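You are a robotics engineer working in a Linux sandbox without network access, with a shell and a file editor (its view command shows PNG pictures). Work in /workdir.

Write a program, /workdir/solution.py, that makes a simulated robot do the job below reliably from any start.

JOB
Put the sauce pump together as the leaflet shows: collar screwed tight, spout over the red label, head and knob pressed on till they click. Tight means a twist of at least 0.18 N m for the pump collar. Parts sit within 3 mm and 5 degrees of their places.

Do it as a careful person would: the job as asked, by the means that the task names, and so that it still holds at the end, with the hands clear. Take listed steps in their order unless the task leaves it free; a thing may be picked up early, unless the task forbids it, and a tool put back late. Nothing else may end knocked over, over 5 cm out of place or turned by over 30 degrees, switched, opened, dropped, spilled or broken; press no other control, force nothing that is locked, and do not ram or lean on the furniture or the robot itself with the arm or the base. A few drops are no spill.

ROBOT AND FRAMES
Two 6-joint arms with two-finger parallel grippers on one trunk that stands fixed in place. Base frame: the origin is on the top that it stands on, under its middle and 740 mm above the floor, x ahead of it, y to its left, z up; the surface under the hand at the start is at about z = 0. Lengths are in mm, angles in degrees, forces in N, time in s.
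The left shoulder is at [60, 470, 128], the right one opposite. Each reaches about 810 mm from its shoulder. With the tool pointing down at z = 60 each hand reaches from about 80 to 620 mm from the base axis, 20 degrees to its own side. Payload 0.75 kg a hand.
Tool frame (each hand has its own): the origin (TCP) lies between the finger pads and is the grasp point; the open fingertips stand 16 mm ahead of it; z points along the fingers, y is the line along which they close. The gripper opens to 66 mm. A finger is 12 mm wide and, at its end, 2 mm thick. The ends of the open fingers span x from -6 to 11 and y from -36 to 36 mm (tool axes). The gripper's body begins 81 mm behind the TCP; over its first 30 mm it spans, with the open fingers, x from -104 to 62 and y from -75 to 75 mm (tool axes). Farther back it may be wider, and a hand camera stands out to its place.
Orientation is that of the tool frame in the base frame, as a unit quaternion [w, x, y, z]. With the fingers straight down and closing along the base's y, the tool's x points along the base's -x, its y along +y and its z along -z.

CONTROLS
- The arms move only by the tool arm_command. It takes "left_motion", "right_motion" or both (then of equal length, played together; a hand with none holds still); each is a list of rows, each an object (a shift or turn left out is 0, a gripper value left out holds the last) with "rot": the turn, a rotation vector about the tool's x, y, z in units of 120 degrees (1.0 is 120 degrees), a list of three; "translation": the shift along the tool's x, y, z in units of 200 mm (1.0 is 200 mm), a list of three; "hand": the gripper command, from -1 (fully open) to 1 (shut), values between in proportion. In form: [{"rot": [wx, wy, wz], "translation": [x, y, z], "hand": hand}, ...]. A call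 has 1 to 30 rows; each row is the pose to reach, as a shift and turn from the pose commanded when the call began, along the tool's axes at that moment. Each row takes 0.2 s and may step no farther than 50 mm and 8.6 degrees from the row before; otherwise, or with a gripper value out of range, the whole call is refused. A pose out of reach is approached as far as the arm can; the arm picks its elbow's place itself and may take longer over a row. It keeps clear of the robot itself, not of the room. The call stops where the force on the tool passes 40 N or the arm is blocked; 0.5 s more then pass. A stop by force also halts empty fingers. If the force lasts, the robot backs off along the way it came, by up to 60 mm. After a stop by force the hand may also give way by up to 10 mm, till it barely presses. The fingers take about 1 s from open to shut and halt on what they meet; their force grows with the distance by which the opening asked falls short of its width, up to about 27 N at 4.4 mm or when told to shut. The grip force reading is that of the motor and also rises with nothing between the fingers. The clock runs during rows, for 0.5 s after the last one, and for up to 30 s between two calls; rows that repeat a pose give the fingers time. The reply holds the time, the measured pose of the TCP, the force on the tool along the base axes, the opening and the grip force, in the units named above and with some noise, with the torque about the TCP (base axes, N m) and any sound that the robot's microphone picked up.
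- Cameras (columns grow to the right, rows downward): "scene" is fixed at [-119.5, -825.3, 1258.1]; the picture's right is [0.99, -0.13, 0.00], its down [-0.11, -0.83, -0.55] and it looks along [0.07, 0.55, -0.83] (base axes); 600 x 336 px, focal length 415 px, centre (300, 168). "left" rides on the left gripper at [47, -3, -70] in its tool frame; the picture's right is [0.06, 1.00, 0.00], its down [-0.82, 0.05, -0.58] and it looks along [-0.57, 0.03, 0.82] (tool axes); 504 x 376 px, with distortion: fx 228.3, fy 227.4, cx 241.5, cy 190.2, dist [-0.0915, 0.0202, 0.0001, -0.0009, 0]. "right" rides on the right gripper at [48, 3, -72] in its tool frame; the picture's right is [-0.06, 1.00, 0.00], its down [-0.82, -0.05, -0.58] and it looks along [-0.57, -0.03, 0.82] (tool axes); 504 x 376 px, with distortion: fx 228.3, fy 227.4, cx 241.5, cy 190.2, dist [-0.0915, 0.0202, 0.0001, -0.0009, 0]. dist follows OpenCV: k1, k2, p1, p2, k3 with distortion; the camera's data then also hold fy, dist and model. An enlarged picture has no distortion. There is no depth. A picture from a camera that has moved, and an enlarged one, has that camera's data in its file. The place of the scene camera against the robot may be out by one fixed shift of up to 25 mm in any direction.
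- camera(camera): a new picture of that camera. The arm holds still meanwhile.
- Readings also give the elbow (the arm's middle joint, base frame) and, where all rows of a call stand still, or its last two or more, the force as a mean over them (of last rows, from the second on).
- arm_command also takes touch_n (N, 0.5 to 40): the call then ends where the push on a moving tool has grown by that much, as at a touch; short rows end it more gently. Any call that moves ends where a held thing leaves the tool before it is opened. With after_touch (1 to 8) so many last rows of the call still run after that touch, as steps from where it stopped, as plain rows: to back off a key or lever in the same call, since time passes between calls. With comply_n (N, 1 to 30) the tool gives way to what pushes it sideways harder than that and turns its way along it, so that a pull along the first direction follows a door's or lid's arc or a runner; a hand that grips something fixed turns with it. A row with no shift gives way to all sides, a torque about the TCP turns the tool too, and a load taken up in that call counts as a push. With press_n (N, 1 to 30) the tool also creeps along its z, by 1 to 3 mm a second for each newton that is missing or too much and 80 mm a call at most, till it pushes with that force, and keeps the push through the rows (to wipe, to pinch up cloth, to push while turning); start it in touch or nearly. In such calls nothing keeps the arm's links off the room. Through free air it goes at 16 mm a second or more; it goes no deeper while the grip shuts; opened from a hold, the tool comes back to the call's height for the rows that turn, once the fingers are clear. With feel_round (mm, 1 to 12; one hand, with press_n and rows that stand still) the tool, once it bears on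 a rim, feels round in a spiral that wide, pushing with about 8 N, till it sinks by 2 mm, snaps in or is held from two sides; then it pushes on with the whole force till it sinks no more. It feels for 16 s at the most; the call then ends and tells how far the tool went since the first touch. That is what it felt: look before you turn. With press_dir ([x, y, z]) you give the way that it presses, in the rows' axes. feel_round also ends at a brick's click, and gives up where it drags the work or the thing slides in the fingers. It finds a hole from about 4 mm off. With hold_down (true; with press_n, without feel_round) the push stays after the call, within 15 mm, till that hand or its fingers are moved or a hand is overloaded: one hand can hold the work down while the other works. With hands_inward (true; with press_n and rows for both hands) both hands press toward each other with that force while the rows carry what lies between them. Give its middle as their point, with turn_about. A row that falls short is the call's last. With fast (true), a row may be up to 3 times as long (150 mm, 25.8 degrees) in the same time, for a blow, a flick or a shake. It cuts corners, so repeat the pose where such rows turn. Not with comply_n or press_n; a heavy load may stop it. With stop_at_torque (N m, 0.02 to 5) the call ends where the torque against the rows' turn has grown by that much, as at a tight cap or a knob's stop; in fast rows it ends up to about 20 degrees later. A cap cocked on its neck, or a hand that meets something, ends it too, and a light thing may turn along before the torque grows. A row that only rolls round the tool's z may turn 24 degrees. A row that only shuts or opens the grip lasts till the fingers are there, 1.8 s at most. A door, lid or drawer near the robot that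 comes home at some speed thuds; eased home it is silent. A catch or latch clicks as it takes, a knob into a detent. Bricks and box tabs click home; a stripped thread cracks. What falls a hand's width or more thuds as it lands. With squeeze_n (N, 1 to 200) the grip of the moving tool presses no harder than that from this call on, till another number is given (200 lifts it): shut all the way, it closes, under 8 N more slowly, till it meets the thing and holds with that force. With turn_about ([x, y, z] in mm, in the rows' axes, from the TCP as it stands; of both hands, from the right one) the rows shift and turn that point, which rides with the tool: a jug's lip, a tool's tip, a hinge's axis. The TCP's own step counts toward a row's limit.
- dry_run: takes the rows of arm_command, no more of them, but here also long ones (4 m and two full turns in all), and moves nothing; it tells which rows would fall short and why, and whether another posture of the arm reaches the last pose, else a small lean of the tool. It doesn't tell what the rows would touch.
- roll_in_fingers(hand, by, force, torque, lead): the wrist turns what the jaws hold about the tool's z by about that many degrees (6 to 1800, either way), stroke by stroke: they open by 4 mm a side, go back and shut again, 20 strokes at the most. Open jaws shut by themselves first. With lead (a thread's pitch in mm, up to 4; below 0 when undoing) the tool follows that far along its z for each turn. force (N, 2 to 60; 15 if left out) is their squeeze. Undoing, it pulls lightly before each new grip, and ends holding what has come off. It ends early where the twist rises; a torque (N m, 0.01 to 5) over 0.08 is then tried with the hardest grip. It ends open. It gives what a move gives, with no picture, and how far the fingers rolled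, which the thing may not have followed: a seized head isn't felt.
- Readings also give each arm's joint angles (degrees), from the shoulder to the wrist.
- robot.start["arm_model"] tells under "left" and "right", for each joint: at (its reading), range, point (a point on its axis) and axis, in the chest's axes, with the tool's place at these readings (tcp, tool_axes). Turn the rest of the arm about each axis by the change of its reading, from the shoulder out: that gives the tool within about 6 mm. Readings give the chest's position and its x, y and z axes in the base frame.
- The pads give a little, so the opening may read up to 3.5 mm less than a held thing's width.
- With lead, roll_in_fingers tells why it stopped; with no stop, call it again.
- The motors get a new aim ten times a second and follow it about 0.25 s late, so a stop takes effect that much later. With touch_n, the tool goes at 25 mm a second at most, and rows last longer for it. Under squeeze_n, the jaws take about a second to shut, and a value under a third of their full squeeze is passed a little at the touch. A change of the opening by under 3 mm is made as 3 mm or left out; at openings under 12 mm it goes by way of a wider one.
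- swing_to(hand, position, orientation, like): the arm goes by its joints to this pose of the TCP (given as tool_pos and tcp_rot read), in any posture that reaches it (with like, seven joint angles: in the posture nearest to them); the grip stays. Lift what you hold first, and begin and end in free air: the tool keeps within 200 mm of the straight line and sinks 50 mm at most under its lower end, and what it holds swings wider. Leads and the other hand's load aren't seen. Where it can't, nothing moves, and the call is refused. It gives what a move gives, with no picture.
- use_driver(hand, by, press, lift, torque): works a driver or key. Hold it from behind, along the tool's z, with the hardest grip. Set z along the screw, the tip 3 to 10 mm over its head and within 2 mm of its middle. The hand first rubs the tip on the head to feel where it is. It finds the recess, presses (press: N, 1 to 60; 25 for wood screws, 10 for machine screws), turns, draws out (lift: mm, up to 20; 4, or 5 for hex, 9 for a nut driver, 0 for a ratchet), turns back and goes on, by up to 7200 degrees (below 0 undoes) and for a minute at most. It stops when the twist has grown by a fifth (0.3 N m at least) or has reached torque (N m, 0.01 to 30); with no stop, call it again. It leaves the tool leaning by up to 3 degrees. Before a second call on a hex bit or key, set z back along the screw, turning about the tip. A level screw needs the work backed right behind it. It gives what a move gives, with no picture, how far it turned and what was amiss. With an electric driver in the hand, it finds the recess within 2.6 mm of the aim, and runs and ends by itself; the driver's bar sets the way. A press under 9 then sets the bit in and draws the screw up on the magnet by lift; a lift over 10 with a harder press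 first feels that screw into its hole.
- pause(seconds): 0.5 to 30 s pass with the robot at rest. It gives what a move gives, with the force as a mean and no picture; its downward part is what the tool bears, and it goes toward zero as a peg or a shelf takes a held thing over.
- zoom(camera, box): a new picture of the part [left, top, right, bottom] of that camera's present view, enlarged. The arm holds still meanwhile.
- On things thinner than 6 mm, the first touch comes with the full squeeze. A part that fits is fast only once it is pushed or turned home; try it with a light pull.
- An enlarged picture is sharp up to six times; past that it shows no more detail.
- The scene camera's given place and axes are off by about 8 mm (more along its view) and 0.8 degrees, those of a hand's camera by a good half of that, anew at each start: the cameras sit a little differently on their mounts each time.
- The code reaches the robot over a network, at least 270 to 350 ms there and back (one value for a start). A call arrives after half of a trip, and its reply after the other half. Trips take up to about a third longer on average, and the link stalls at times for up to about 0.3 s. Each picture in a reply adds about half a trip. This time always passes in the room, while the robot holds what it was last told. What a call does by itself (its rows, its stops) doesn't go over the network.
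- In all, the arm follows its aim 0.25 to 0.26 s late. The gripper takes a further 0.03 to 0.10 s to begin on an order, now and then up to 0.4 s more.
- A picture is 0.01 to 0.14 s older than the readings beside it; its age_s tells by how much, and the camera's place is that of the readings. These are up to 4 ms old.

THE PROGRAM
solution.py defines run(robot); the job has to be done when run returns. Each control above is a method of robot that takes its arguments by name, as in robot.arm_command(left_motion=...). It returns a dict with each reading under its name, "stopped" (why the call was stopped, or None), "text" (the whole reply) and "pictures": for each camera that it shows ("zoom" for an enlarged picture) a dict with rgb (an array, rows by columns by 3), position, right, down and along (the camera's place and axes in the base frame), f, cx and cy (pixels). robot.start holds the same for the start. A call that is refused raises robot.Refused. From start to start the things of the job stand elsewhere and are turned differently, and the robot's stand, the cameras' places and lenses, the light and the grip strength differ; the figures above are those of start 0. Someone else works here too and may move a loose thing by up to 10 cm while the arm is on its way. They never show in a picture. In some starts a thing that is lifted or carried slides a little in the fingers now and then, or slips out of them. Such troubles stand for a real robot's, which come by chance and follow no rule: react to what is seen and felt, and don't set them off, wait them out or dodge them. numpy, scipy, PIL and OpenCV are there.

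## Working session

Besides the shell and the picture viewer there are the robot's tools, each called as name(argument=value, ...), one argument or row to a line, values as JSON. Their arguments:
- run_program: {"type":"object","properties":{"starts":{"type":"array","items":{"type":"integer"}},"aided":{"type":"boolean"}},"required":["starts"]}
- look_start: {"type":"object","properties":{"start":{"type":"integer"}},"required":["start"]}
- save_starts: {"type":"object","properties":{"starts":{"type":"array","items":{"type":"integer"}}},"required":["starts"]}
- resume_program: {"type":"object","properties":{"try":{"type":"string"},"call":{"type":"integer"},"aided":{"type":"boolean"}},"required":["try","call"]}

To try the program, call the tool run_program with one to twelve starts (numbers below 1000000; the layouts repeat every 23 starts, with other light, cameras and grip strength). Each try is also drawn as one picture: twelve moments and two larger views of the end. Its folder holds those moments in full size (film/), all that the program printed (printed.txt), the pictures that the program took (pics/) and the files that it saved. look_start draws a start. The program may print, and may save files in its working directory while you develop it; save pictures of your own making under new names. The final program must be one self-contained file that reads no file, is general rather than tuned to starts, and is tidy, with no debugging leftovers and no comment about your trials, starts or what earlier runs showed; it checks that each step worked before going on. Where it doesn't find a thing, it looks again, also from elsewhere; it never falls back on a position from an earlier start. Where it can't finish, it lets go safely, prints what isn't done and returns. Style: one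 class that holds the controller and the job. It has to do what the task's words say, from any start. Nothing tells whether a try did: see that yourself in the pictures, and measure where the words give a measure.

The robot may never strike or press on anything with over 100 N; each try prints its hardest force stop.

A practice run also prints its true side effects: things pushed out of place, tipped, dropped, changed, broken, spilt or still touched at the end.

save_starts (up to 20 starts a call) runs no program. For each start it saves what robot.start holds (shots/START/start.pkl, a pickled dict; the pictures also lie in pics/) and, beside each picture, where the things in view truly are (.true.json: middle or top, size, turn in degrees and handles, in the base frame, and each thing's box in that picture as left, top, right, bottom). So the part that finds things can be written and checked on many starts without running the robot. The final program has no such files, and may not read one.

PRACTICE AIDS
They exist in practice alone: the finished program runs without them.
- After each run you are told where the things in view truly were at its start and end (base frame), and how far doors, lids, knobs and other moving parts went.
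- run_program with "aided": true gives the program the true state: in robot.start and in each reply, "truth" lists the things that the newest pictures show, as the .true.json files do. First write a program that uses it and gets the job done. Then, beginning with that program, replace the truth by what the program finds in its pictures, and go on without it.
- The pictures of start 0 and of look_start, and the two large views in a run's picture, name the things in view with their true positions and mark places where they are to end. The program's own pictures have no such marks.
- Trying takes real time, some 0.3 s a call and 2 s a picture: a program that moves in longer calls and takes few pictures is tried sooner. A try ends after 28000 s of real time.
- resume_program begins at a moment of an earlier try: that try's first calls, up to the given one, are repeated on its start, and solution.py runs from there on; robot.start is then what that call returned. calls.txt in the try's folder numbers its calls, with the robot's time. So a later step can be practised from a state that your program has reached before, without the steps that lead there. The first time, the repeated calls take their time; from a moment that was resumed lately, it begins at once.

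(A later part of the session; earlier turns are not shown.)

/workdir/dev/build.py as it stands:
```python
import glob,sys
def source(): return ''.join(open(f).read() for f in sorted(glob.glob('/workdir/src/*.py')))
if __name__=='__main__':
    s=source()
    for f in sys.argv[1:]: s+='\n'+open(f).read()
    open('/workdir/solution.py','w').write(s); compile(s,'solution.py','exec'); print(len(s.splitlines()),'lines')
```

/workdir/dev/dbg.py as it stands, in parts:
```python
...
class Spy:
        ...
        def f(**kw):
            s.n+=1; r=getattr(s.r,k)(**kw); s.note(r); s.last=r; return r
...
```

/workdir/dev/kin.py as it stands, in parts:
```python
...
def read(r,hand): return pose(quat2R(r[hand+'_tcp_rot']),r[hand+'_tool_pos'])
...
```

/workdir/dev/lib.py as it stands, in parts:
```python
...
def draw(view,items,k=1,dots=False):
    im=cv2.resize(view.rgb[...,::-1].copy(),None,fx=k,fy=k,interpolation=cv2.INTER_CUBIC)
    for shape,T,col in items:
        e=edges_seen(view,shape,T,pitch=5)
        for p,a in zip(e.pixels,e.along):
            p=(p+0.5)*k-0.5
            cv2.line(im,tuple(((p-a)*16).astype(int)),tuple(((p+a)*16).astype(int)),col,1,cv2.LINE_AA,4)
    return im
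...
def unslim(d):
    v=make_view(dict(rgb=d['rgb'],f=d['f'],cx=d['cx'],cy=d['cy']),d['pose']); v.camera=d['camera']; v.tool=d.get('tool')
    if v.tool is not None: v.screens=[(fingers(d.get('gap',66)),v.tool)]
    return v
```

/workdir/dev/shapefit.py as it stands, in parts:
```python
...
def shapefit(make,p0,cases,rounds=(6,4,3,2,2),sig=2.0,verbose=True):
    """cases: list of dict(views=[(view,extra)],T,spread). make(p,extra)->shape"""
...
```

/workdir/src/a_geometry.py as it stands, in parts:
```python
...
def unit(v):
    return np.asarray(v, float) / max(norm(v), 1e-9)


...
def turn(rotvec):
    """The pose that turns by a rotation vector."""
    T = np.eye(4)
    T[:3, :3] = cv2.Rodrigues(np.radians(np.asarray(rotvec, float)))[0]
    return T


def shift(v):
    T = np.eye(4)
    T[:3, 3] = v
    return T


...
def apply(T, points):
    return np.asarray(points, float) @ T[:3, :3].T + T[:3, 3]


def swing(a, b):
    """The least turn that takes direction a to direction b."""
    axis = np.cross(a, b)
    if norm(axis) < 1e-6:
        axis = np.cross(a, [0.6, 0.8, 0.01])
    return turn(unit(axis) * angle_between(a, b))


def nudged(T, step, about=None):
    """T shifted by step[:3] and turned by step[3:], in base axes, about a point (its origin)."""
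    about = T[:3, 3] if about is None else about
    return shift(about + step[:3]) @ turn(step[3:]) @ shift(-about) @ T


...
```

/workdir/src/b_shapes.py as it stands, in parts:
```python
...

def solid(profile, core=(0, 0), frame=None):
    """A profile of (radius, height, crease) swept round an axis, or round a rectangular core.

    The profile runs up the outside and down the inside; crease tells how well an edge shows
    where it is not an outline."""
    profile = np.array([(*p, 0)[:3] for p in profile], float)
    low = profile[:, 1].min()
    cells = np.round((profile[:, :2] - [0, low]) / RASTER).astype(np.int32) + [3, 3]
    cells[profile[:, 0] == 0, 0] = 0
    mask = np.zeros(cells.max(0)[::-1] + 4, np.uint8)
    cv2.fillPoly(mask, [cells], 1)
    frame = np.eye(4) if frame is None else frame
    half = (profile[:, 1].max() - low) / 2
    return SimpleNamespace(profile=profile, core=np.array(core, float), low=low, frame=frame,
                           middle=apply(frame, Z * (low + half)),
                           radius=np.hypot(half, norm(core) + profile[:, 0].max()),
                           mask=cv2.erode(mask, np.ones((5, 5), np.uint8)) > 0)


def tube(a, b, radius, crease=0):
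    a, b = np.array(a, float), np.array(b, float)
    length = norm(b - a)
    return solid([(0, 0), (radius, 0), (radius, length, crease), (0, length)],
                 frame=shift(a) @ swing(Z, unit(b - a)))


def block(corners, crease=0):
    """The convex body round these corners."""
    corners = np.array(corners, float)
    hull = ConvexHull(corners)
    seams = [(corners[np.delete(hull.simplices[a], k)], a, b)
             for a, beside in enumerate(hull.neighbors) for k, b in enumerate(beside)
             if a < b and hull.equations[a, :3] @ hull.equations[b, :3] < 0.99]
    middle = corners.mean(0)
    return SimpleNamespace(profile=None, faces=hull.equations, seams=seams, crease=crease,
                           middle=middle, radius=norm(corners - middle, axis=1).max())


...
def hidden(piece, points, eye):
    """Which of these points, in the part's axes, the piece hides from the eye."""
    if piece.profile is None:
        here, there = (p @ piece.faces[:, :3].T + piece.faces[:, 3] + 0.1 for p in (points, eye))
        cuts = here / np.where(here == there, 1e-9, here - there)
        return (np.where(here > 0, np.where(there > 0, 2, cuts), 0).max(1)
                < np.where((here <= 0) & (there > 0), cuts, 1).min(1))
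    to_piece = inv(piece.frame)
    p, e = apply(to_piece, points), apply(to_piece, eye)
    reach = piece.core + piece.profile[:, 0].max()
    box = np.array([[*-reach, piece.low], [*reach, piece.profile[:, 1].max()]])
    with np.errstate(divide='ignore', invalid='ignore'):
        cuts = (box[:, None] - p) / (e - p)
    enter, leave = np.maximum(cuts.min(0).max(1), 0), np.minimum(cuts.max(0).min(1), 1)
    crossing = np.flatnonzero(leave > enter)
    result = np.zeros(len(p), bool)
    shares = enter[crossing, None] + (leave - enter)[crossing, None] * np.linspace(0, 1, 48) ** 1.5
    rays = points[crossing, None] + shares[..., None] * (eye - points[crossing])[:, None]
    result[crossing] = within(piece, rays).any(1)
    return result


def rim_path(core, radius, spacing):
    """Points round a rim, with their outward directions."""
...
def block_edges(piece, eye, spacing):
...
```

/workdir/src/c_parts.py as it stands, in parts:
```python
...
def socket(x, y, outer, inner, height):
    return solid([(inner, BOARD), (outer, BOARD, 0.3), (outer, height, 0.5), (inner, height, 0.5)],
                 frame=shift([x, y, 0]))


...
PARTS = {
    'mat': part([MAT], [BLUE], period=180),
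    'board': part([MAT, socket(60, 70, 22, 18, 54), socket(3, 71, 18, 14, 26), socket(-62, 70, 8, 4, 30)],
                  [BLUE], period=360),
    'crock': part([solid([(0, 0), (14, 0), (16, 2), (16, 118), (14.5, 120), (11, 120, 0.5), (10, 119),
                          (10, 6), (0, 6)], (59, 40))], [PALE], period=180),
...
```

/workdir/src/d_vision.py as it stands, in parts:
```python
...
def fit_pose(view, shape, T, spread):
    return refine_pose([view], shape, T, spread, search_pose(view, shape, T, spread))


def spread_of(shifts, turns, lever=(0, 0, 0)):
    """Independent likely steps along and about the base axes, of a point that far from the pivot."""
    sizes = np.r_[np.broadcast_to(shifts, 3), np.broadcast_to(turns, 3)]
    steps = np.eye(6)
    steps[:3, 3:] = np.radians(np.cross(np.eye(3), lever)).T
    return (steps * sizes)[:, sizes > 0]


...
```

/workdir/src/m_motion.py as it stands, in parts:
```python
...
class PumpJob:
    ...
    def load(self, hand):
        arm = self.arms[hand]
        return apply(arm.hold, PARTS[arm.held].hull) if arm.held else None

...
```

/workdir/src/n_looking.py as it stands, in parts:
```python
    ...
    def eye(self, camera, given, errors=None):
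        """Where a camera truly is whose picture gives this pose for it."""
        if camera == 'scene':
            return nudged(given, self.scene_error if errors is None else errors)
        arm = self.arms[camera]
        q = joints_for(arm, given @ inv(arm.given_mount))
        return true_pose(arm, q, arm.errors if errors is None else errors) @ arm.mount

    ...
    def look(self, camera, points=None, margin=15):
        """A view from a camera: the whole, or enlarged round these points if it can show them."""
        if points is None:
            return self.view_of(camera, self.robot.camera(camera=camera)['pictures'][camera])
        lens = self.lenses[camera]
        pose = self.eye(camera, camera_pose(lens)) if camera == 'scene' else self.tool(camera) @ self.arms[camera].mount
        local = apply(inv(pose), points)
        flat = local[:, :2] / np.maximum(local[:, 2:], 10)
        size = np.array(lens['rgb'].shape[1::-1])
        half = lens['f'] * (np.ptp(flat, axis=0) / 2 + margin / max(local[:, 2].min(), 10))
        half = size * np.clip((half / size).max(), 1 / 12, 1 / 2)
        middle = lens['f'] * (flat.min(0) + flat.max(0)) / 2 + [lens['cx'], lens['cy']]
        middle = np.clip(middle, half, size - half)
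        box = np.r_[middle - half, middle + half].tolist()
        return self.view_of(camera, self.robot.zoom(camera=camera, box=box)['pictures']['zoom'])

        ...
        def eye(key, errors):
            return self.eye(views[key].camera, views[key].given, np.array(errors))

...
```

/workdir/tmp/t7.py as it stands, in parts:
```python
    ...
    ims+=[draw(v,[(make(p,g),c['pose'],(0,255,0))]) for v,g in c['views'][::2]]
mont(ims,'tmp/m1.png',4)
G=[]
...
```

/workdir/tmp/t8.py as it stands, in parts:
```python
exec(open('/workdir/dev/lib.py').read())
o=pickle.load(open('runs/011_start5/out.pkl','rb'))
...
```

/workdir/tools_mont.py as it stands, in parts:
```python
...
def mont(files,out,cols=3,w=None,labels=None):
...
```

```bash
cd /workdir; ls -d runs/* | tail -2; for d in $(ls -d runs/* | tail -2); do grep -v "^left\|^right" $d/log.txt; done
```

```text
runs/014_start12
runs/014_start6
board [0.79 0.71 0.62 0.54] [0.5  0.17 0.08]
mat [0.84 0.84 0.46 0.45] [0.63 0.63 0.01]
crock [0.74 0.72 0.62 0.61] [0.54 0.29 0.17]
adjust [ 6.8  7.   6.6  1.4  1.6  3.8  0.9  6.5  2.   2.9  6.1  1.5  3.2  1.1  9.9  2.6  1.6  3.6  2.8  6.2  3.4  3.1  2.2  4.1  2.   2.1  5.9  1.4  2.3  7.1  1.1 12.6] 
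 [ 0.1  0.6 -0.4  0.3 -0.8 -0.8  0.  -0.2 -0.2  0.2 -0.6  0.  -0.2  0.3  0.8  0.4 -1.  -0.   0.9  0.1 -0.5  0.3 -0.2  0.2 -0.4 -0.7  0.4 -0.   0.2  0.7 -0.   0.8  0.4
  1.   0.4 -0.   0.2  2.1  2.2  0.  -0.8 -0.   0.1 -0.9 -2.7 -0.5  0.5  0.2  0.5 -0.2  0.9  0.1  0.1 -1.  -0.   0.1 -0.2 -0.4  0.1 -0.2 -0.1  0.1  0.1]
adjust [9.5 6.1 8.9 1.8 1.2 3.9 1.  1.8 1.1 5.5 2.3 1.3 0.6 2.1 1.2 1.8 1.4 1.1 1.8 1.4 3.  2.2 3.1 1.9 1.8 4.5 1.5 5.1 1.7 5.9 1.5 3.6 5.8 2.7 7.9] 
 [ 0.   0.1 -0.3  0.2 -0.7 -0.8 -0.  -0.2  0.1  0.5  0.  -0.  -0.2 -0.8  0.4  0.4 -0.2 -0.   0.6  0.2 -0.3  0.2  0.   0.2 -0.3 -0.7  0.7 -0.1  0.1  0.6  0.   0.6  0.
 -0.1 -0.3  0.   0.1  0.8  0.5  0.6 -0.  -0.   0.5 -1.6 -3.7 -0.6  0.4  0.2  0.5 -0.3  0.8  0.2  0.2 -0.9  0.   0.   0.   0.  -0.   0.  -0.  -0.   0.2]
board [0.84 0.71 0.67 0.59] [0.63 0.28 0.07]
mat [0.79 0.73 0.7  0.34] [0.79 0.88 0.  ]
crock [0.82 0.79 0.71 0.69] [0.68 0.41 0.25]
adjust [ 3.2  1.5 16.4  1.   1.3  0.9  4.9  0.5  1.3  2.7  1.5  3.9  0.8  5.9  0.6  1.6  0.8  1.4  0.9  1.4  3.3  1.1  0.7  0.6  6.6  1.1  1.6  0.9  2.4] 
 [ 0.7  0.4 -0.4 -0.4 -0.1  0.3  0.   0.2 -0.1  0.   0.3 -0.  -0.3  0.5 -0.4  0.1 -1.1 -0.1 -0.2  0.1 -0.8  0.1  0.  -0.1 -0.3  0.3  0.2  0.2  0.4 -1.4 -0.  -0.   0.2
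  0.5 -0.2  0.   0.2 -0.4 -0.4  0.2 -1.9 -0.   0.7  1.   0.1  0.1 -0.1 -0.3  1.4 -0.4  0.1  0.3  1.1 -1.2  0.1  0.2 -0.2 -0.2  0.2 -0.2 -0.1  0.2 -0.3]
adjust [ 2.   1.1 15.2  0.7  0.8  0.5  1.3  0.6  1.6  1.6  1.3  1.7  0.5  0.5  0.6  1.4  0.5  1.7  1.   1.3  2.3  1.1  1.1  0.5  0.8  0.6  1.1  0.8] 
 [ 0.5  0.4 -0.4 -0.4 -0.1  0.2  0.  -0.  -0.1 -0.2  0.3  0.  -0.3  0.2 -0.2  0.8 -1.5 -0.  -0.1  0.2 -0.3 -0.1 -0.  -0.1 -0.4  0.4 -0.1  0.2  0.5 -1.4  0.  -0.4  0.3
  0.2 -0.3  0.   0.2 -0.2 -0.4 -0.1 -1.1 -0.   0.4  0.7  0.6  0.1 -0.  -0.4  1.4 -0.4  0.2  0.2  1.  -1.4  0.   0.  -0.  -0.   0.  -0.   0.   0.   0. ]
```

```bash
cd /workdir; cat > tmp/t9.py <<'E'
exec(open('/workdir/dev/lib.py').read())
names=sys.argv[1].split(','); ims=[]
for n in names:
  for run in ('014_start6','014_start12'):
    out,places,truth,off=pickle.load(open(f'runs/{run}/views.pkl','rb'))
    for m,d in out:
        if m==n and n in places and len(ims)<4*(names.index(n)+1):
            v=unslim(d); f=fit_pose(v,PARTS[n].shape,places[n],spread_of([3,3,1],[.3,.3,2]))
            ims.append(draw(v,[(PARTS[n].shape,f.pose,(0,255,0))])[:376,:504])
mont(ims,'tmp/m1.png',4)
E
python3 tmp/t9.py board,crock,lid,collar
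```

```text
(no output)
```

View /workdir/tmp/m1.png

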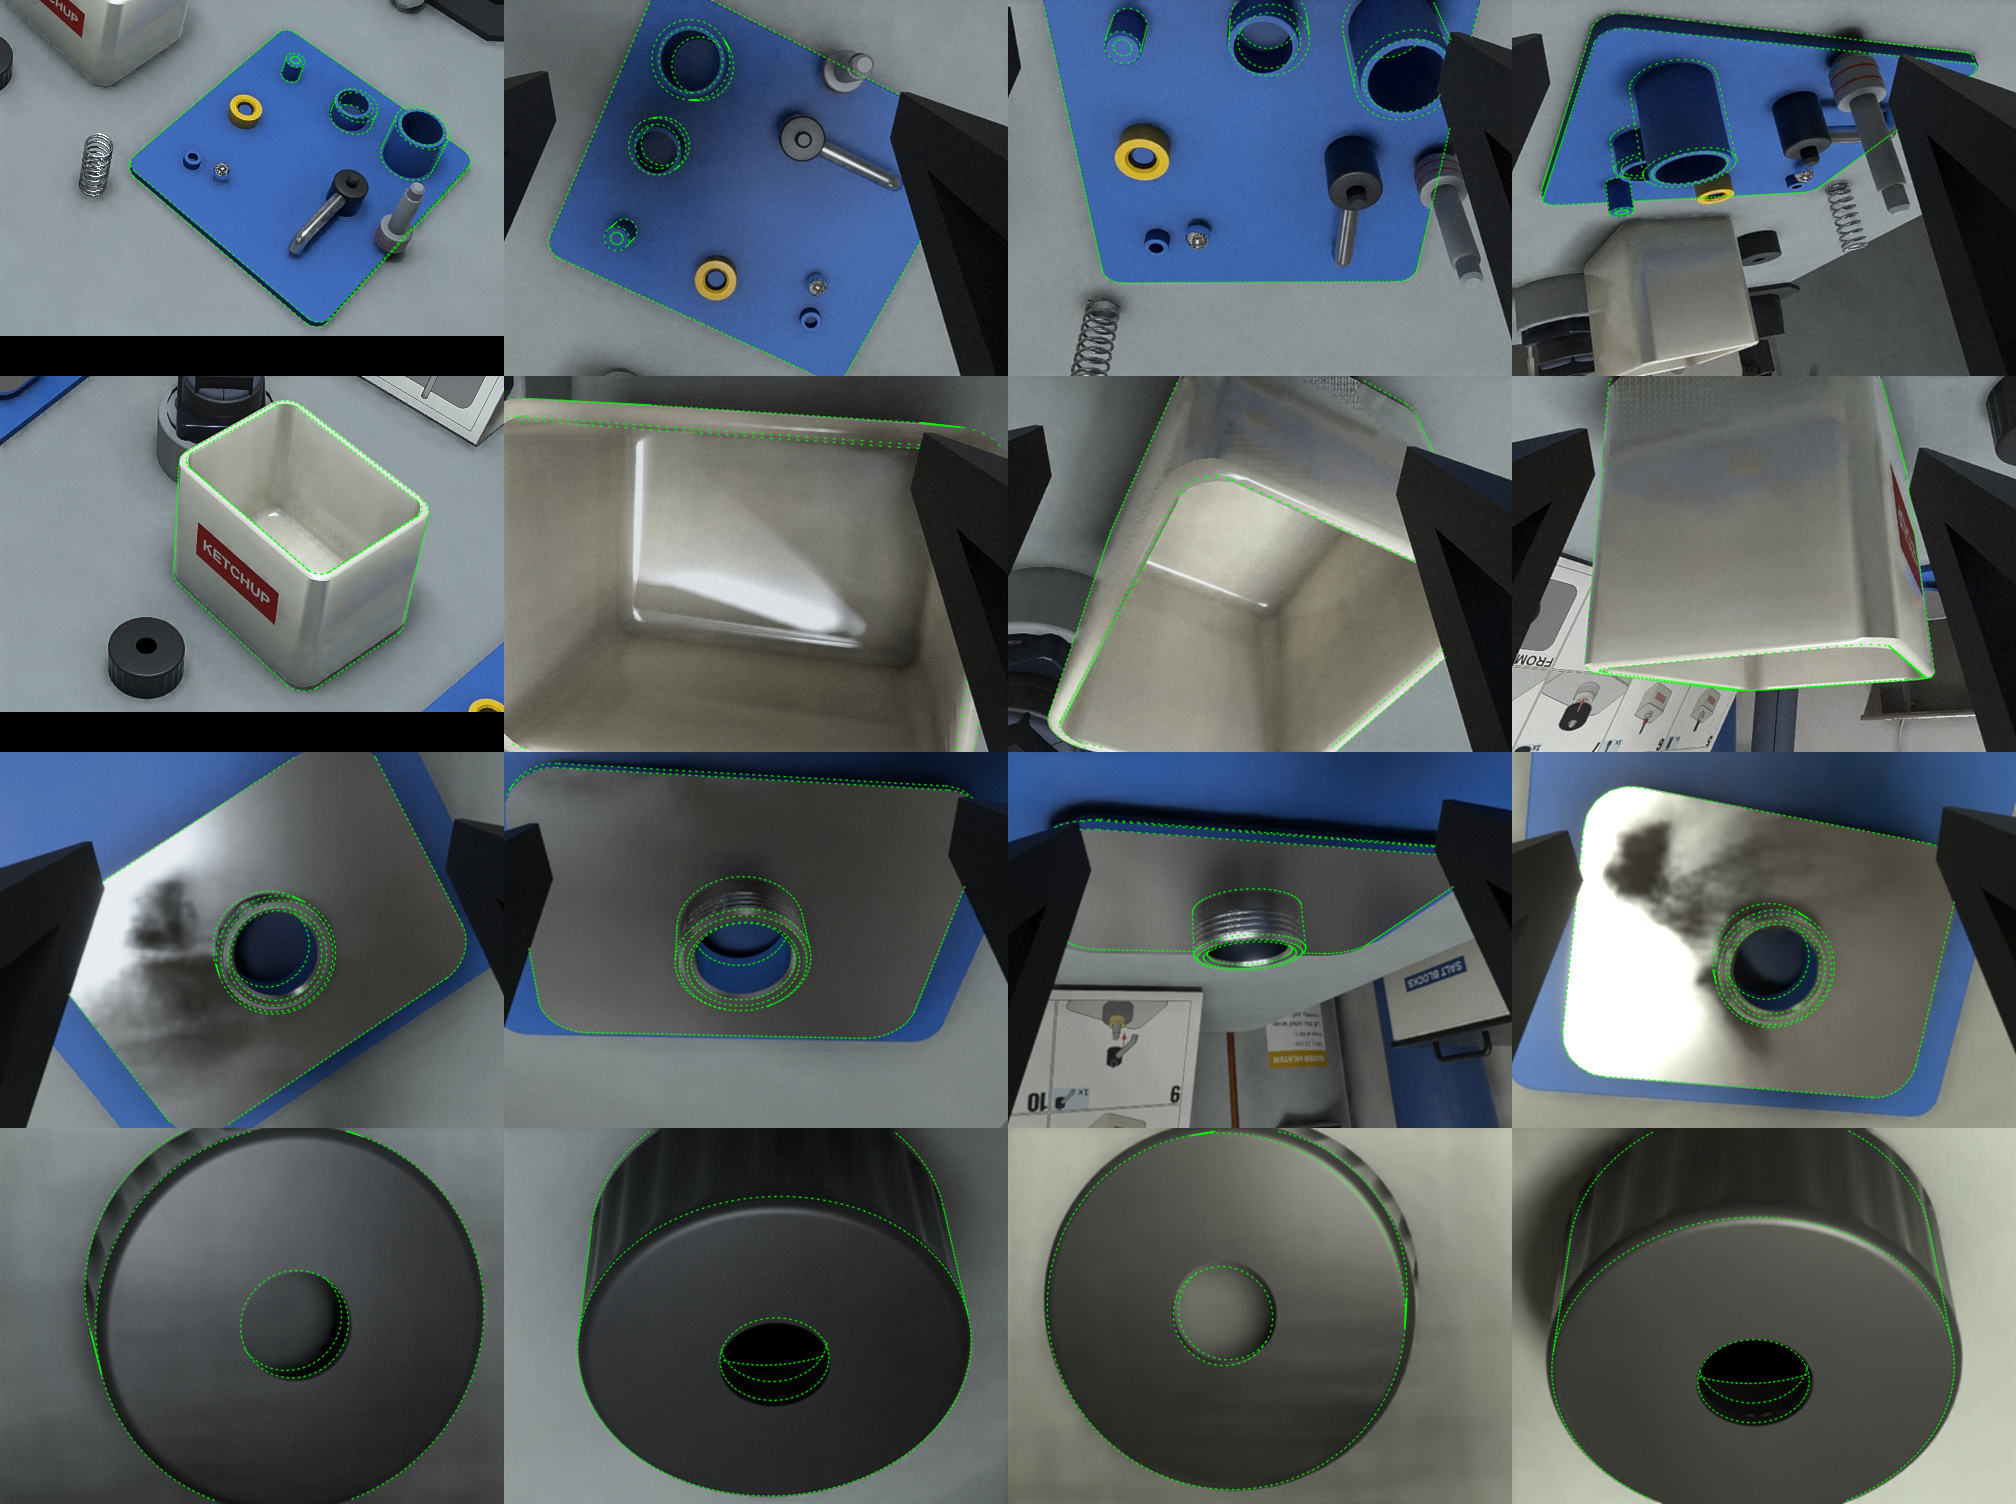

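```bash
cd /workdir; sed -i 's/ims.append(draw(v,\[(PARTS\[n\].shape,f.pose,(0,255,0))\])\[:376,:504\])/ims.append(draw(v,[])[:376,:504])/; s/<4\*(names/<3*(names/; s/tmp\/m1.png.,4/tmp\/m1.png'"'"',6,330/' tmp/t9.py; python3 tmp/t9.py cylinder,piston,spring,head,knob,ring,ball
```

```text
(no output)
```

View /workdir/tmp/m1.png

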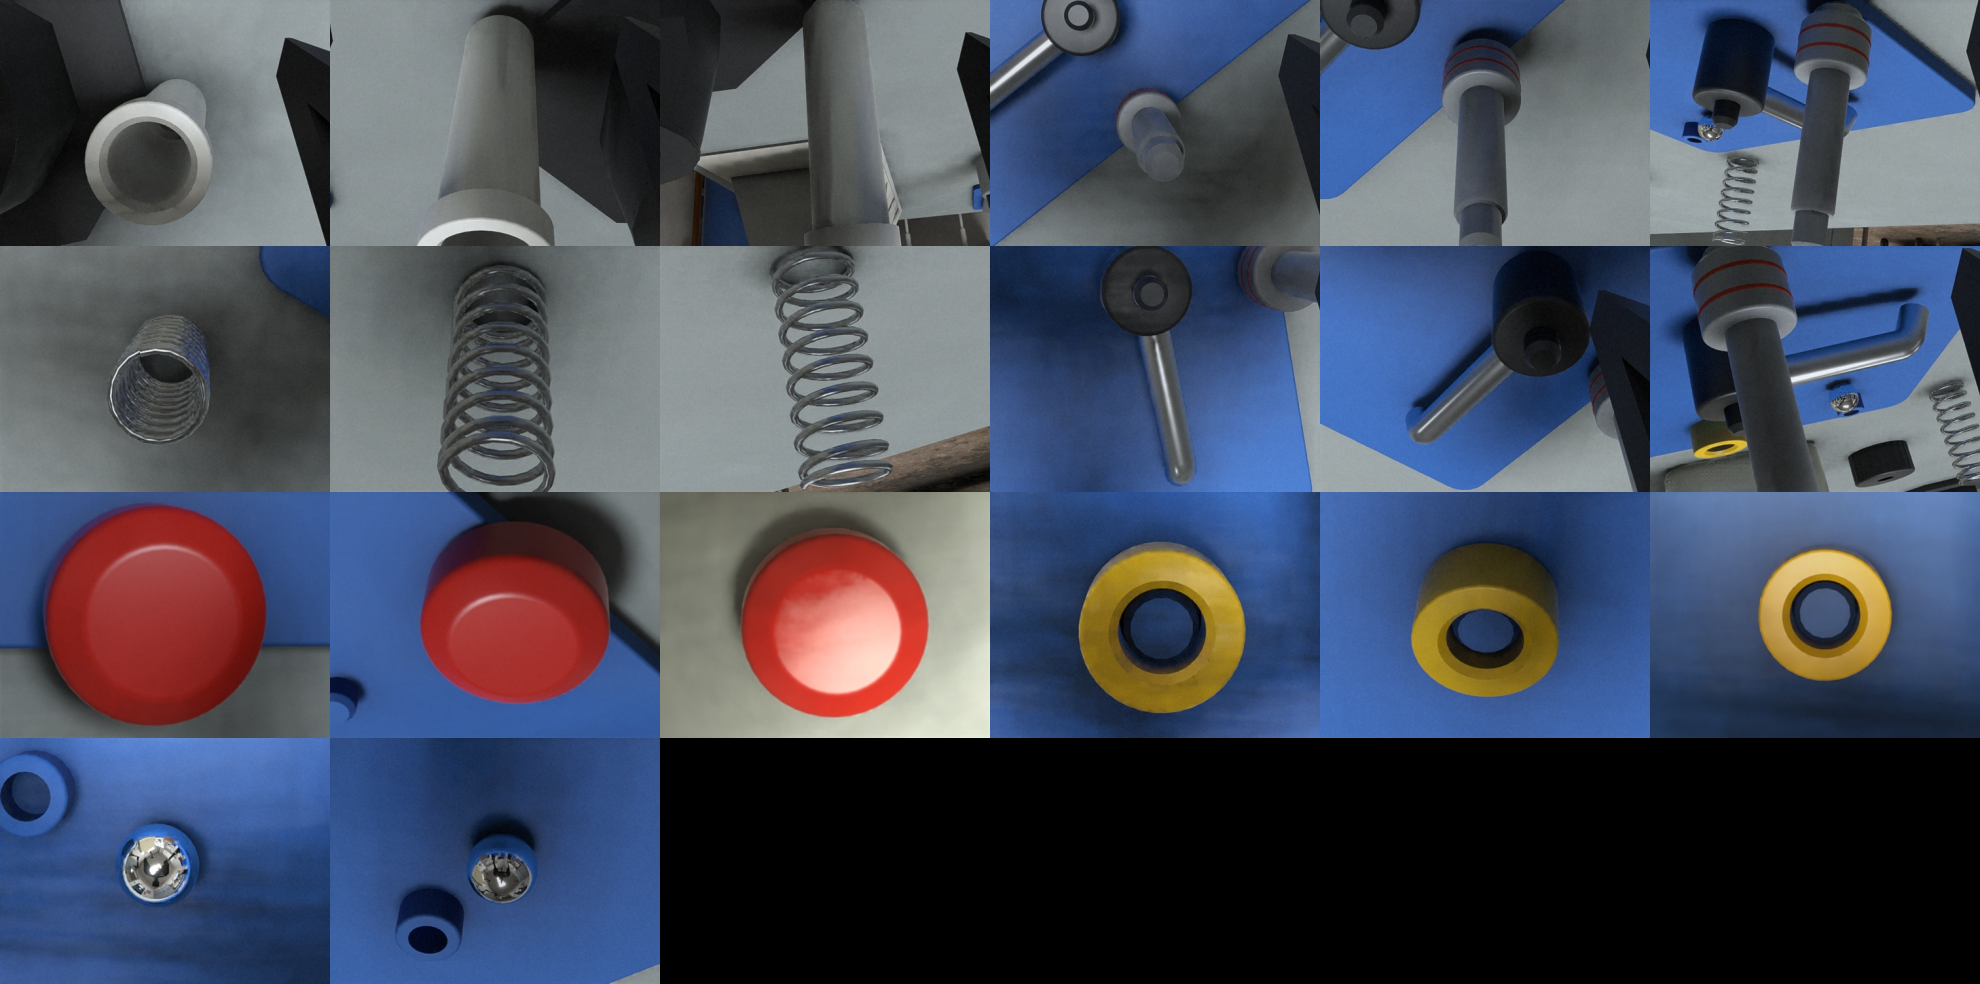

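```bash
cd /workdir; python3 - <<'E'
p='src/b_shapes.py'; s=open(p).read()
s=s.replace("def solid(profile, core=(0, 0), frame=None):","def solid(profile, core=(0, 0), frame=None, drawn=None):")
s=s.replace('''    where it is not an outline."""''','''    where it is not an outline. A piece that is drawn by a function of its own hides nothing."""''')
s=s.replace("low=low, frame=frame,\n","low=low, frame=frame, drawn=drawn,\n")
s=s.replace("return SimpleNamespace(profile=None, faces","return SimpleNamespace(profile=None, drawn=None, faces")
s=s.replace('''    if piece.profile is None:
        here, there''','''    if piece.drawn:
        return np.zeros(len(points), bool)
    if piece.profile is None:
        here, there''')
s=s.replace('''    if piece.profile is None:
        return block_edges(piece, eye, spacing)
''','''    if piece.drawn:
        return piece.drawn(eye, spacing)
    if piece.profile is None:
        return block_edges(piece, eye, spacing)
''')
s=s.replace('''def block(corners''','''def curve_rows(points, weight):
    along = np.gradient(points, axis=0)
    return np.c_[points, along / norm(along, axis=1, keepdims=True), np.broadcast_to(weight, len(points))]


def coil(radius, wire, pitch, length):
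    """A spring with closed ends; the two sides of its wire are its edges."""
    def drawn(eye, spacing):
        reach = length / 2 - wire
        turns = reach / pitch + 0.7
        share = np.linspace(-turns, turns, int(4 * np.pi * radius * turns / max(2 * spacing, 1.5)))
        points = np.c_[radius * np.cos(2 * np.pi * share), radius * np.sin(2 * np.pi * share),
                       length / 2 + np.clip(share * pitch, -reach, reach)]
        side = np.cross(np.gradient(points, axis=0), points - eye)
        side *= wire / norm(side, axis=1, keepdims=True)
        weight = np.where(points[:, :2] @ eye[:2] > 0, 1, 0.5)
        return np.vstack([curve_rows(points + way * side, weight) for way in (-1, 1)])
    return solid([(0, 0), (radius + wire, 0), (radius + wire, length), (0, length)], drawn=drawn)


def mirror_ball(radius):
    """A polished ball; the horizon that it mirrors shows better than its outline."""
    def drawn(eye, spacing):
        level = np.pad(rim_path(np.zeros(2), radius, spacing)[1], ((0, 0), (0, 1)))
        toward = unit(eye - Z * radius)
        horizon = level + toward
        horizon /= norm(horizon, axis=1, keepdims=True)
        return np.vstack([curve_rows(radius * (Z + horizon), 1),
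                          curve_rows(radius * (Z + apply(swing(Z, toward), level)), 0.6)])
    return solid(radius * np.array([(0, 0), (0.7, 0.3), (1, 1), (0.7, 1.7), (0, 2)]), drawn=drawn)


def block(corners''')
open(p,'w').write(s)
p='src/n_looking.py'; s=open(p).read()
s=s.replace('''        size = np.array(lens['rgb']''','''        square = np.minimum((flat ** 2).sum(1, keepdims=True), 2)
        flat = flat * np.polyval([*lens.get('dist', [0, 0])[1::-1], 1], square)
        size = np.array(lens['rgb']''')
open(p,'w').write(s)
E
cat > tmp/f1.py <<'E'
exec(open('/workdir/dev/lib.py').read()); exec(open('/workdir/dev/shapefit.py').read())
M={
'crock':(lambda p,_:[solid([(0,0),(p[2]-p[3]-p[6],0),(p[2]-p[3],p[6]),(p[2],120-p[5]),(p[2]-p[5],120),(p[2]-p[4]+p[5],120,.3),(p[2]-p[4],120-p[5],.3),(p[2]-p[4]-1,6),(0,6)],(p[0]-p[2],p[1]-p[2]))],[75,56,16,1,6,1.5,2]),
'lid':(lambda p,_:[solid([(0,p[0]),(p[2],p[0]),(p[2],p[1],.7),(0,p[1])],(77-p[2],58-p[2])),solid([(p[3],p[1]),(p[4],p[1],.3),(p[5],p[8],.3),(p[6],29,.5),(p[7],29,.5),(p[3],p[9],.7)])],[6,9,18,17.5,22.5,23,21,19.5,27,27]),
'mat':(lambda p,_:[solid([(0,0),(p[2],0),(p[2],p[3],.5),(0,p[3])],(p[0]-p[2],p[1]-p[2]))],[100,115,12,8]),
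'board':(lambda p,_:[solid([(0,0),(p[2],0),(p[2],8,.5),(0,8)],(p[0]-p[2],p[1]-p[2])),socket(*p[3:8]),socket(*p[8:13]),socket(*p[13:18]),socket(*p[18:23])],[100,115,12,60,70,22,18,54,3,71,18,14,26,-62,70,7,2,30,-62,-72,7.5,4.5,17]),
'collar':(lambda p,_:[solid([(23.5,0),(p[0],0),(p[0],26-p[1]),(p[0]-p[2],26,.5),(p[3],26,.7),(p[3],p[4]),(23.5,p[4])])],[27,1.5,1.5,7.7,22]),
'knob':(lambda p,_:[solid([(0,0),(p[3],0),(p[0],p[1],.3),(p[2],18,.3),(0,18)])],[19,14,13,19]),
'ring':(lambda p,_:[solid([(p[1],0),(p[0],0),(p[0],14,.7),(p[2],14,.3),(p[1],p[3],.7)])],[14,7.6,9.5,12]),
'cylinder':(lambda p,_:[solid([(0,0),(p[0],0),(p[1],p[2]),(p[1],p[3]),(p[4],p[3],.3),(p[4],128,.5),(p[5],128,.3),(p[6],p[7],.7),(p[6],20),(0,20)])],[7,16.5,14,120,19.5,15.5,13,125.5]),
'piston':(lambda p,_:[solid([(0,0),(p[0],0),(p[1],p[2]),(p[1],p[3],.5),(p[4],p[3],.2),(p[4],p[5],.3),(p[6],p[5]),(p[6],p[8],.2),(p[7],86,.3),(0,86)])],[9,12.5,4,22,7,75,5.3,4,84.5]),
'head':(lambda p,_:[solid([(5,0,.3),(p[0],0,.3),(p[0],p[1],.3),(p[2],p[1]),(p[2],37.5),(3.5,39,.2),(0,39),(0,10),(5,10)]),tube([0,-13,p[3]],[0,-p[4],p[5]],p[6]),tube([0,-p[7],p[8]],[0,-p[9],p[10]],p[6])],[14,30,5,21,64,20,4.7,65,19,71,8]),
'spring':(lambda p,_:[coil(p[0],p[1],p[2],62)],[11,.8,6.4]),
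}
ims=[]
for n in sys.argv[1].split(','):
    make,p0=M[n]; cases=[]
    for run in ('014_start6','014_start12'):
        out,places,truth,off=pickle.load(open(f'runs/{run}/views.pkl','rb'))
        if n=='cylinder' and n not in places: places[n]=shift(np.array(truth['pump cylinder']['centre'])+off)@turn(Z*-43)@turn(Y*88)@shift(-Z*64)
        for m,d in out:
            if m==n and n in places:
                v=unslim(d); sp=spread_of([2,2,1],[.4,.4,2]); T=places[n]
                if n=='mat': v.screens+=[(PARTS['lid'].shape,places['lid'])]
                Ts=[T@turn(Z*a) for a in range(0,360,45)] if n=='spring' else [T]
                if n=='cylinder' and run[-2:]=='12': Ts=[nudged(T,np.array([0,0,0,0,0,a]),apply(T,Z*64)) for a in(0,90,180,270)]
                f,T=max(((fit_pose(v,make(p0,0),T,sp),T) for T in Ts),key=lambda f:f[0].seen)
                cases.append(dict(views=[(v,0)],T=T,spread=sp@np.diag([1,1,.7,1,1,10 if n=='spring' else 1]),pose=f.pose))
    print(n); p=shapefit(make,p0,cases,rounds=(8,6,4,4,3,3,2),sig=2 if n!='spring' else .3)
    for c in cases[:4] if len(sys.argv)>2 else cases[1:3]: ims.append(draw(c['views'][0][0],[(make(p,0),c['pose'],(0,255,0))])[:376,:504])
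mont(ims,'tmp/m1.png',4)
E
python3 tmp/f1.py crock,lid,mat,board,collar,knob,ring,cylinder,piston,head,spring
```

```text
crock
p [74.93, 55.7, 16.16, 0.86, 5.39, 0.07, 4.31] 
sd [0.09 0.07 0.18 0.11 0.04 0.04 0.24] 
rms [0.37 0.41 0.3  0.44 0.51 0.41 0.38 0.35] 
w [0.48 0.38 0.49 0.41 0.3  0.44 0.46 0.49]
lid
p [7.95, 10.96, 18.51, 16.46, 21.9, 22.27, 20.4, 17.88, 26.84, 27.17] 
sd [0.06 0.05 0.13 0.04 0.04 0.03 0.04 0.04 0.09 0.07] 
rms [0.23 0.26 0.25 0.33 0.39 0.23] 
w [0.62 0.57 0.6  0.56 0.5  0.66]
mat
p [99.85, 114.68, 12.36, 6.88] 
sd [0.08 0.07 0.21 0.06] 
rms [0.14 0.1  0.13 0.36 0.23 0.18 0.14 0.38] 
w [0.76 0.86 0.77 0.5  0.73 0.89 0.85 0.48]
board
p [99.69, 114.62, 12.49, 59.91, 69.9, 19.58, 16.78, 52.69, 0.49, 69.99, 15.77, 13.96, 25.77, -61.87, 69.84, 8.21, 6.91, 29.69, -61.84, -72.04, 7.1, 3.92, 17.14] 
sd [0.07 0.08 0.26 0.08 0.08 0.03 0.07 0.11 0.09 0.09 0.06 0.08 0.18 0.09 0.09 0.05 0.1  0.16 0.11 0.12 0.09 0.11 0.17] 
rms [0.37 0.34 0.35 0.41 0.34 0.34 0.33 0.45] 
w [0.55 0.59 0.51 0.48 0.59 0.62 0.59 0.46]
collar
p [27.11, 1.6, 1.43, 7.59, 22.4] 
sd [0.05 0.04 0.02 0.02 0.09] 
rms [0.33 0.37 0.53 0.67] 
w [0.5  0.47 0.24 0.14]
knob
p [19.32, 12.94, 13.07, 19.37] 
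sd [0.04 0.06 0.04 0.04] 
rms [0.39 0.48 0.38 0.51] 
w [0.44 0.3  0.43 0.31]
ring
p [14.11, 7.52, 9.08, 12.71] 
sd [0.03 0.02 0.02 0.03] 
rms [0.31 0.42 0.23 0.41] 
w [0.58 0.46 0.61 0.48]
cylinder
p [7.17, 16.07, 13.84, 118.24, 19.54, 14.87, 12.97, 125.93] 
sd [0.12 0.02 0.14 0.06 0.04 0.07 0.04 0.14] 
rms [0.29 0.27 0.56 0.26 0.25] 
w [0.58 0.7  0.46 0.72 0.75]
piston
p [8.19, 12.66, 6.53, 24.36, 7.06, 75.9, 5.33, 3.65, 85.13] 
sd [0.25 0.03 0.23 0.2  0.02 0.23 0.02 0.13 0.31] 
rms [0.28 0.32 0.33 0.45 0.39 0.46] 
w [0.51 0.54 0.54 0.42 0.42 0.4 ]
head
p [14.02, 29.9, 4.99, 20.72, 64.31, 19.18, 4.52, 64.68, 18.77, 71.34, 7.83] 
sd [0.07 0.14 0.09 0.19 1.07 0.68 0.02 1.4  1.4  1.22 1.05] 
rms [0.45 0.46 0.37 0.49 0.42] 
w [0.11 0.11 0.19 0.15 0.17]
spring
p [11.01, 0.79, 6.43] 
sd [0.02 0.01 0.01] 
rms [0.62 0.64 0.62 0.6  0.62 0.61] 
w [0.21 0.16 0.11 0.25 0.19 0.09]
```

View /workdir/tmp/m1.png

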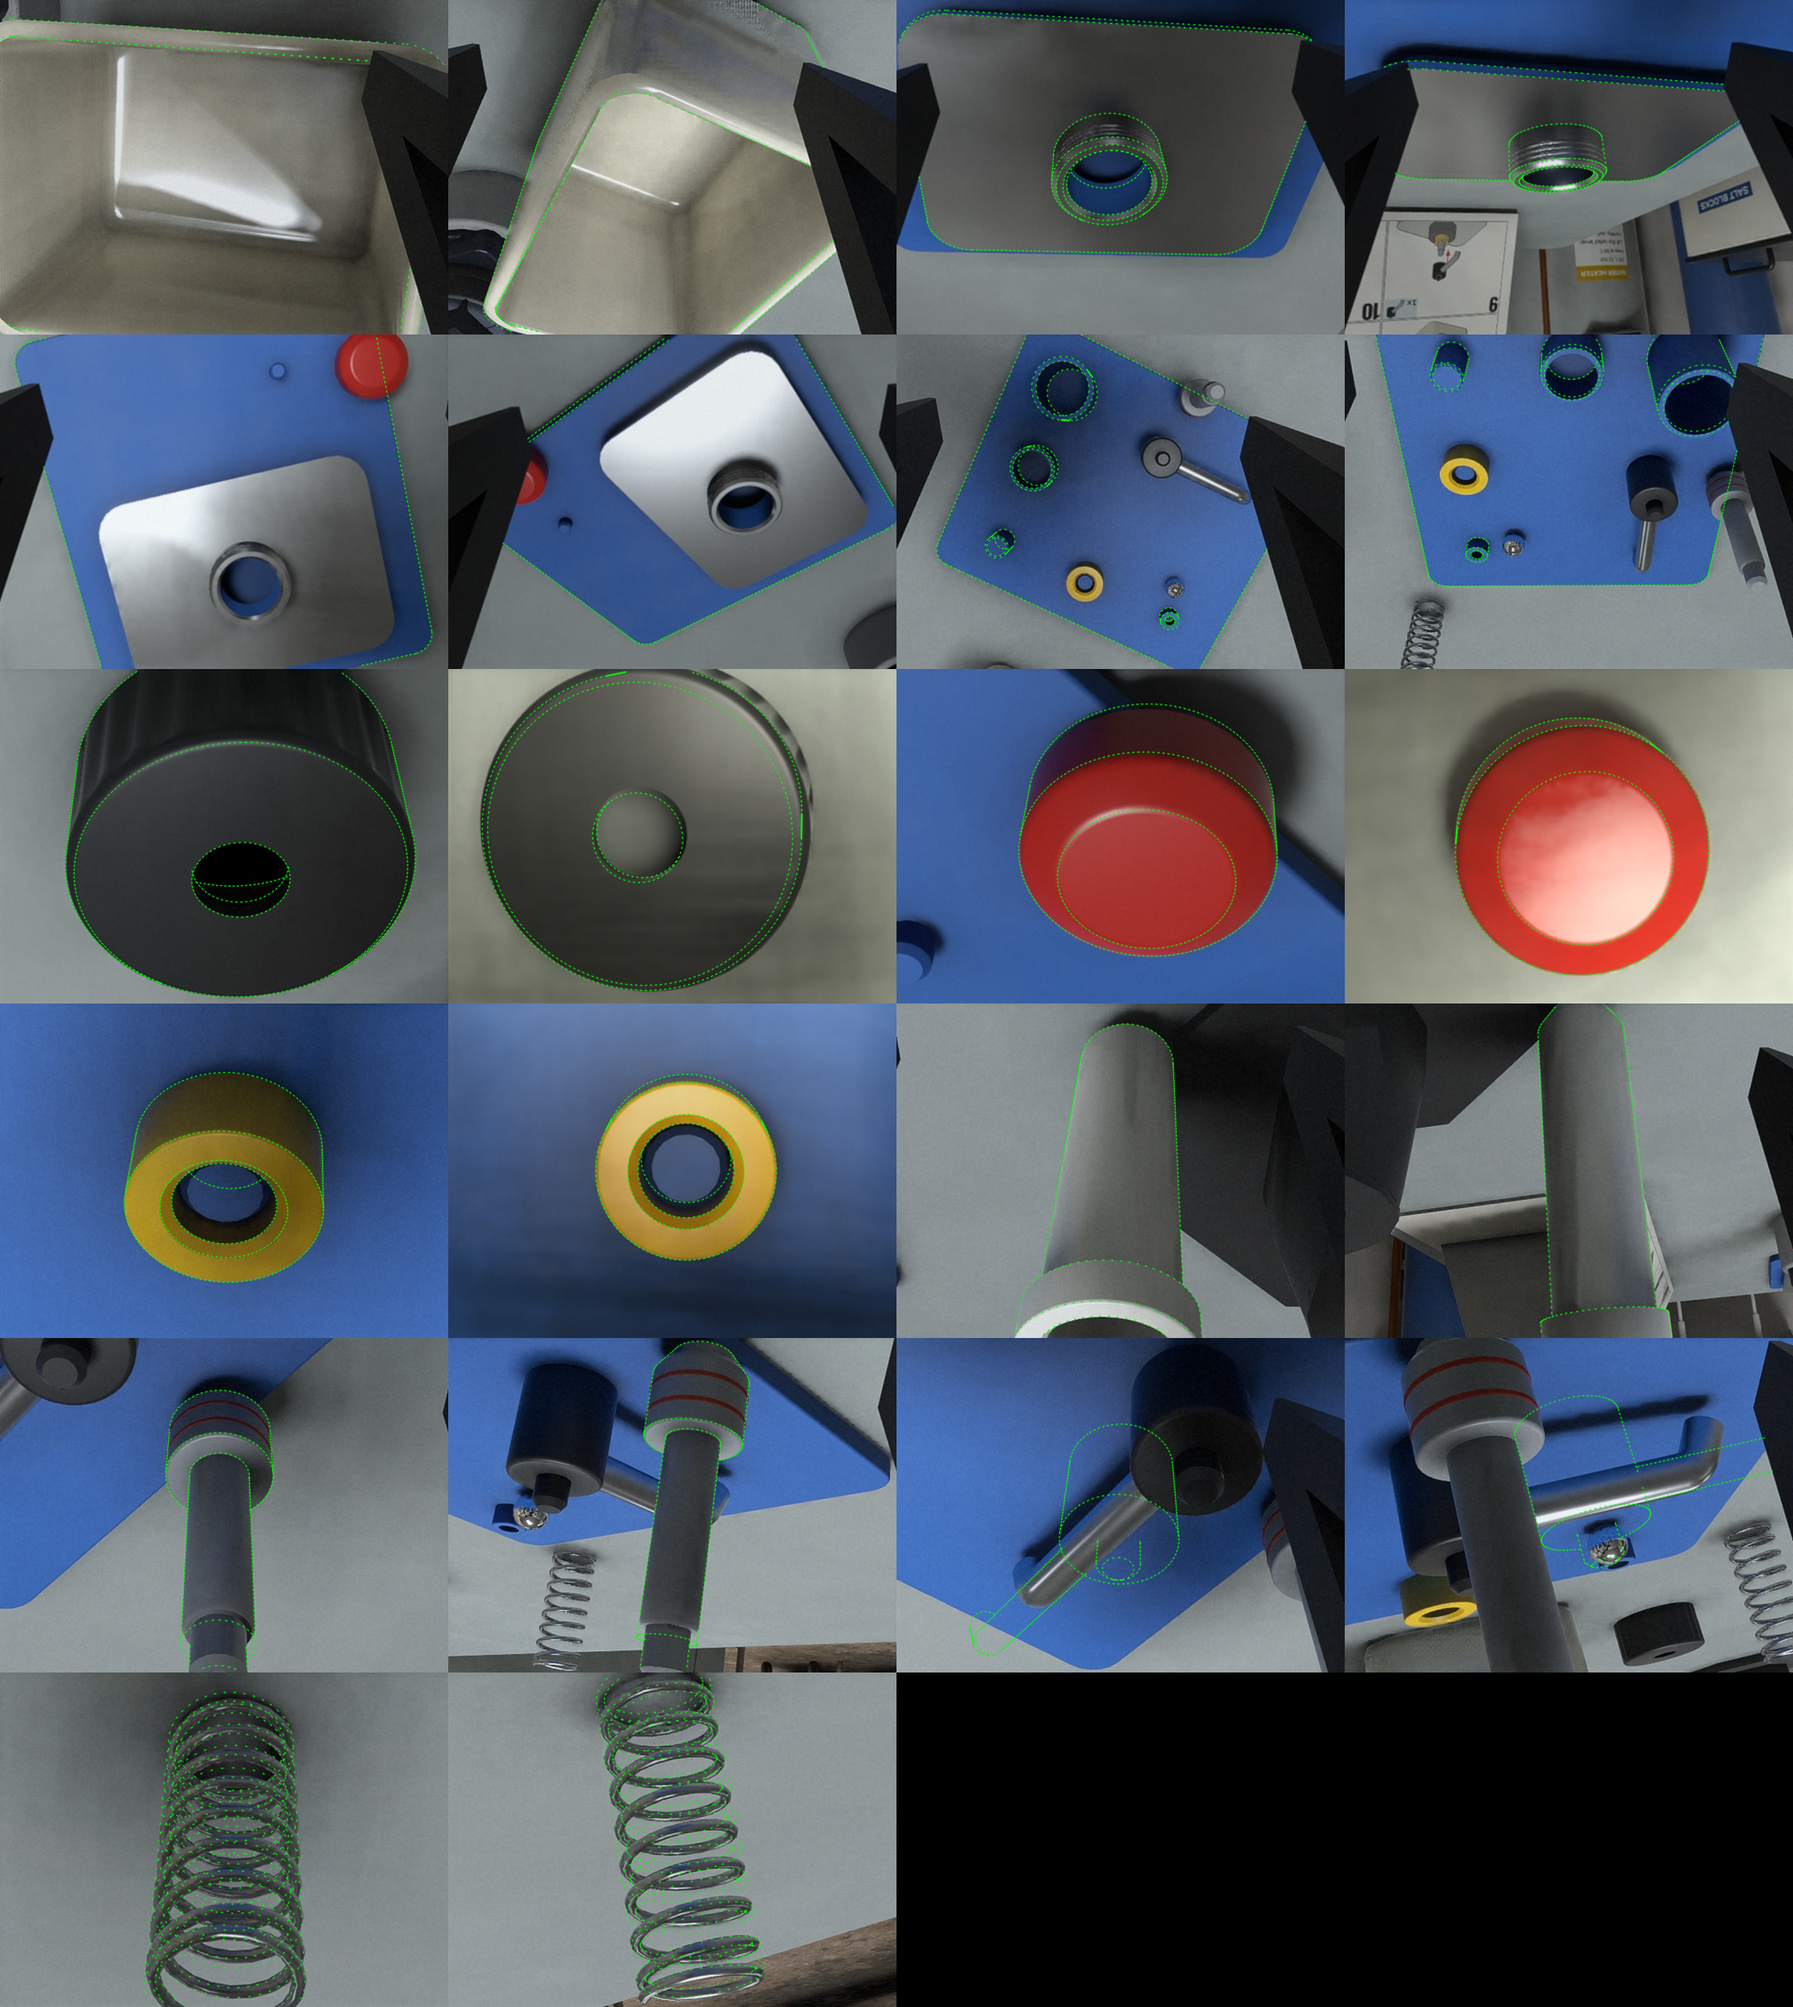

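```bash
cd /workdir; cat > tmp/t9.py <<'E'
exec(open('/workdir/dev/lib.py').read())
V=[]
for run in ('014_start6','014_start12'):
    out,places,truth,off=pickle.load(open(f'runs/{run}/views.pkl','rb'))
    V+=[(unslim(d),places[m]) for m,d in out if m=='spring']
for pitch in (6,6.3,6.6,6.8,7,7.2,7.5):
    print(pitch,np.array([max(fit_pose(v,[coil(11,.8,pitch,62)],T@turn(Z*a),spread_of([2,2,1],[.4,.4,3])).seen for a in range(0,360,90)) for v,T in V]))
E
python3 tmp/t9.py
sed -i "s/if n=='mat': v/if n=='head': T=T@shift(Y*30.5)\n                if n=='mat': v/; s/\[9,12.5,4,22,7,75,5.3,4,84.5\]/[8.5,12.5,6,24,7,73,5,3.6,84.5]/" tmp/f1.py; python3 tmp/f1.py piston,head 1
```

```text
6 [0.44 0.33 0.32 0.49 0.36 0.24]
6.3 [0.44 0.32 0.35 0.47 0.37 0.25]
6.6 [0.45 0.33 0.32 0.49 0.36 0.25]
6.8 [0.45 0.33 0.35 0.49 0.39 0.27]
7 [0.45 0.35 0.36 0.51 0.39 0.28]
7.2 [0.46 0.37 0.43 0.5  0.41 0.31]
7.5 [0.45 0.39 0.51 0.52 0.48 0.38]
piston
p [7.9, 12.68, 6.87, 24.72, 7.08, 73.32, 5.38, 3.62, 83.53] 
sd [0.25 0.03 0.22 0.17 0.02 0.12 0.02 0.05 0.12] 
rms [0.26 0.34 0.34 0.43 0.41 0.46] 
w [0.52 0.53 0.55 0.44 0.45 0.43]
head
p [13.99, 29.06, 4.98, 20.2, 64.87, 17.63, 4.72, 65.79, 17.08, 71.46, 6.3] 
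sd [0.03 0.07 0.02 0.1  0.23 0.32 0.02 0.26 0.4  0.24 0.39] 
rms [0.46 0.41 0.4  0.38 0.41] 
w [0.42 0.42 0.35 0.58 0.46]
```

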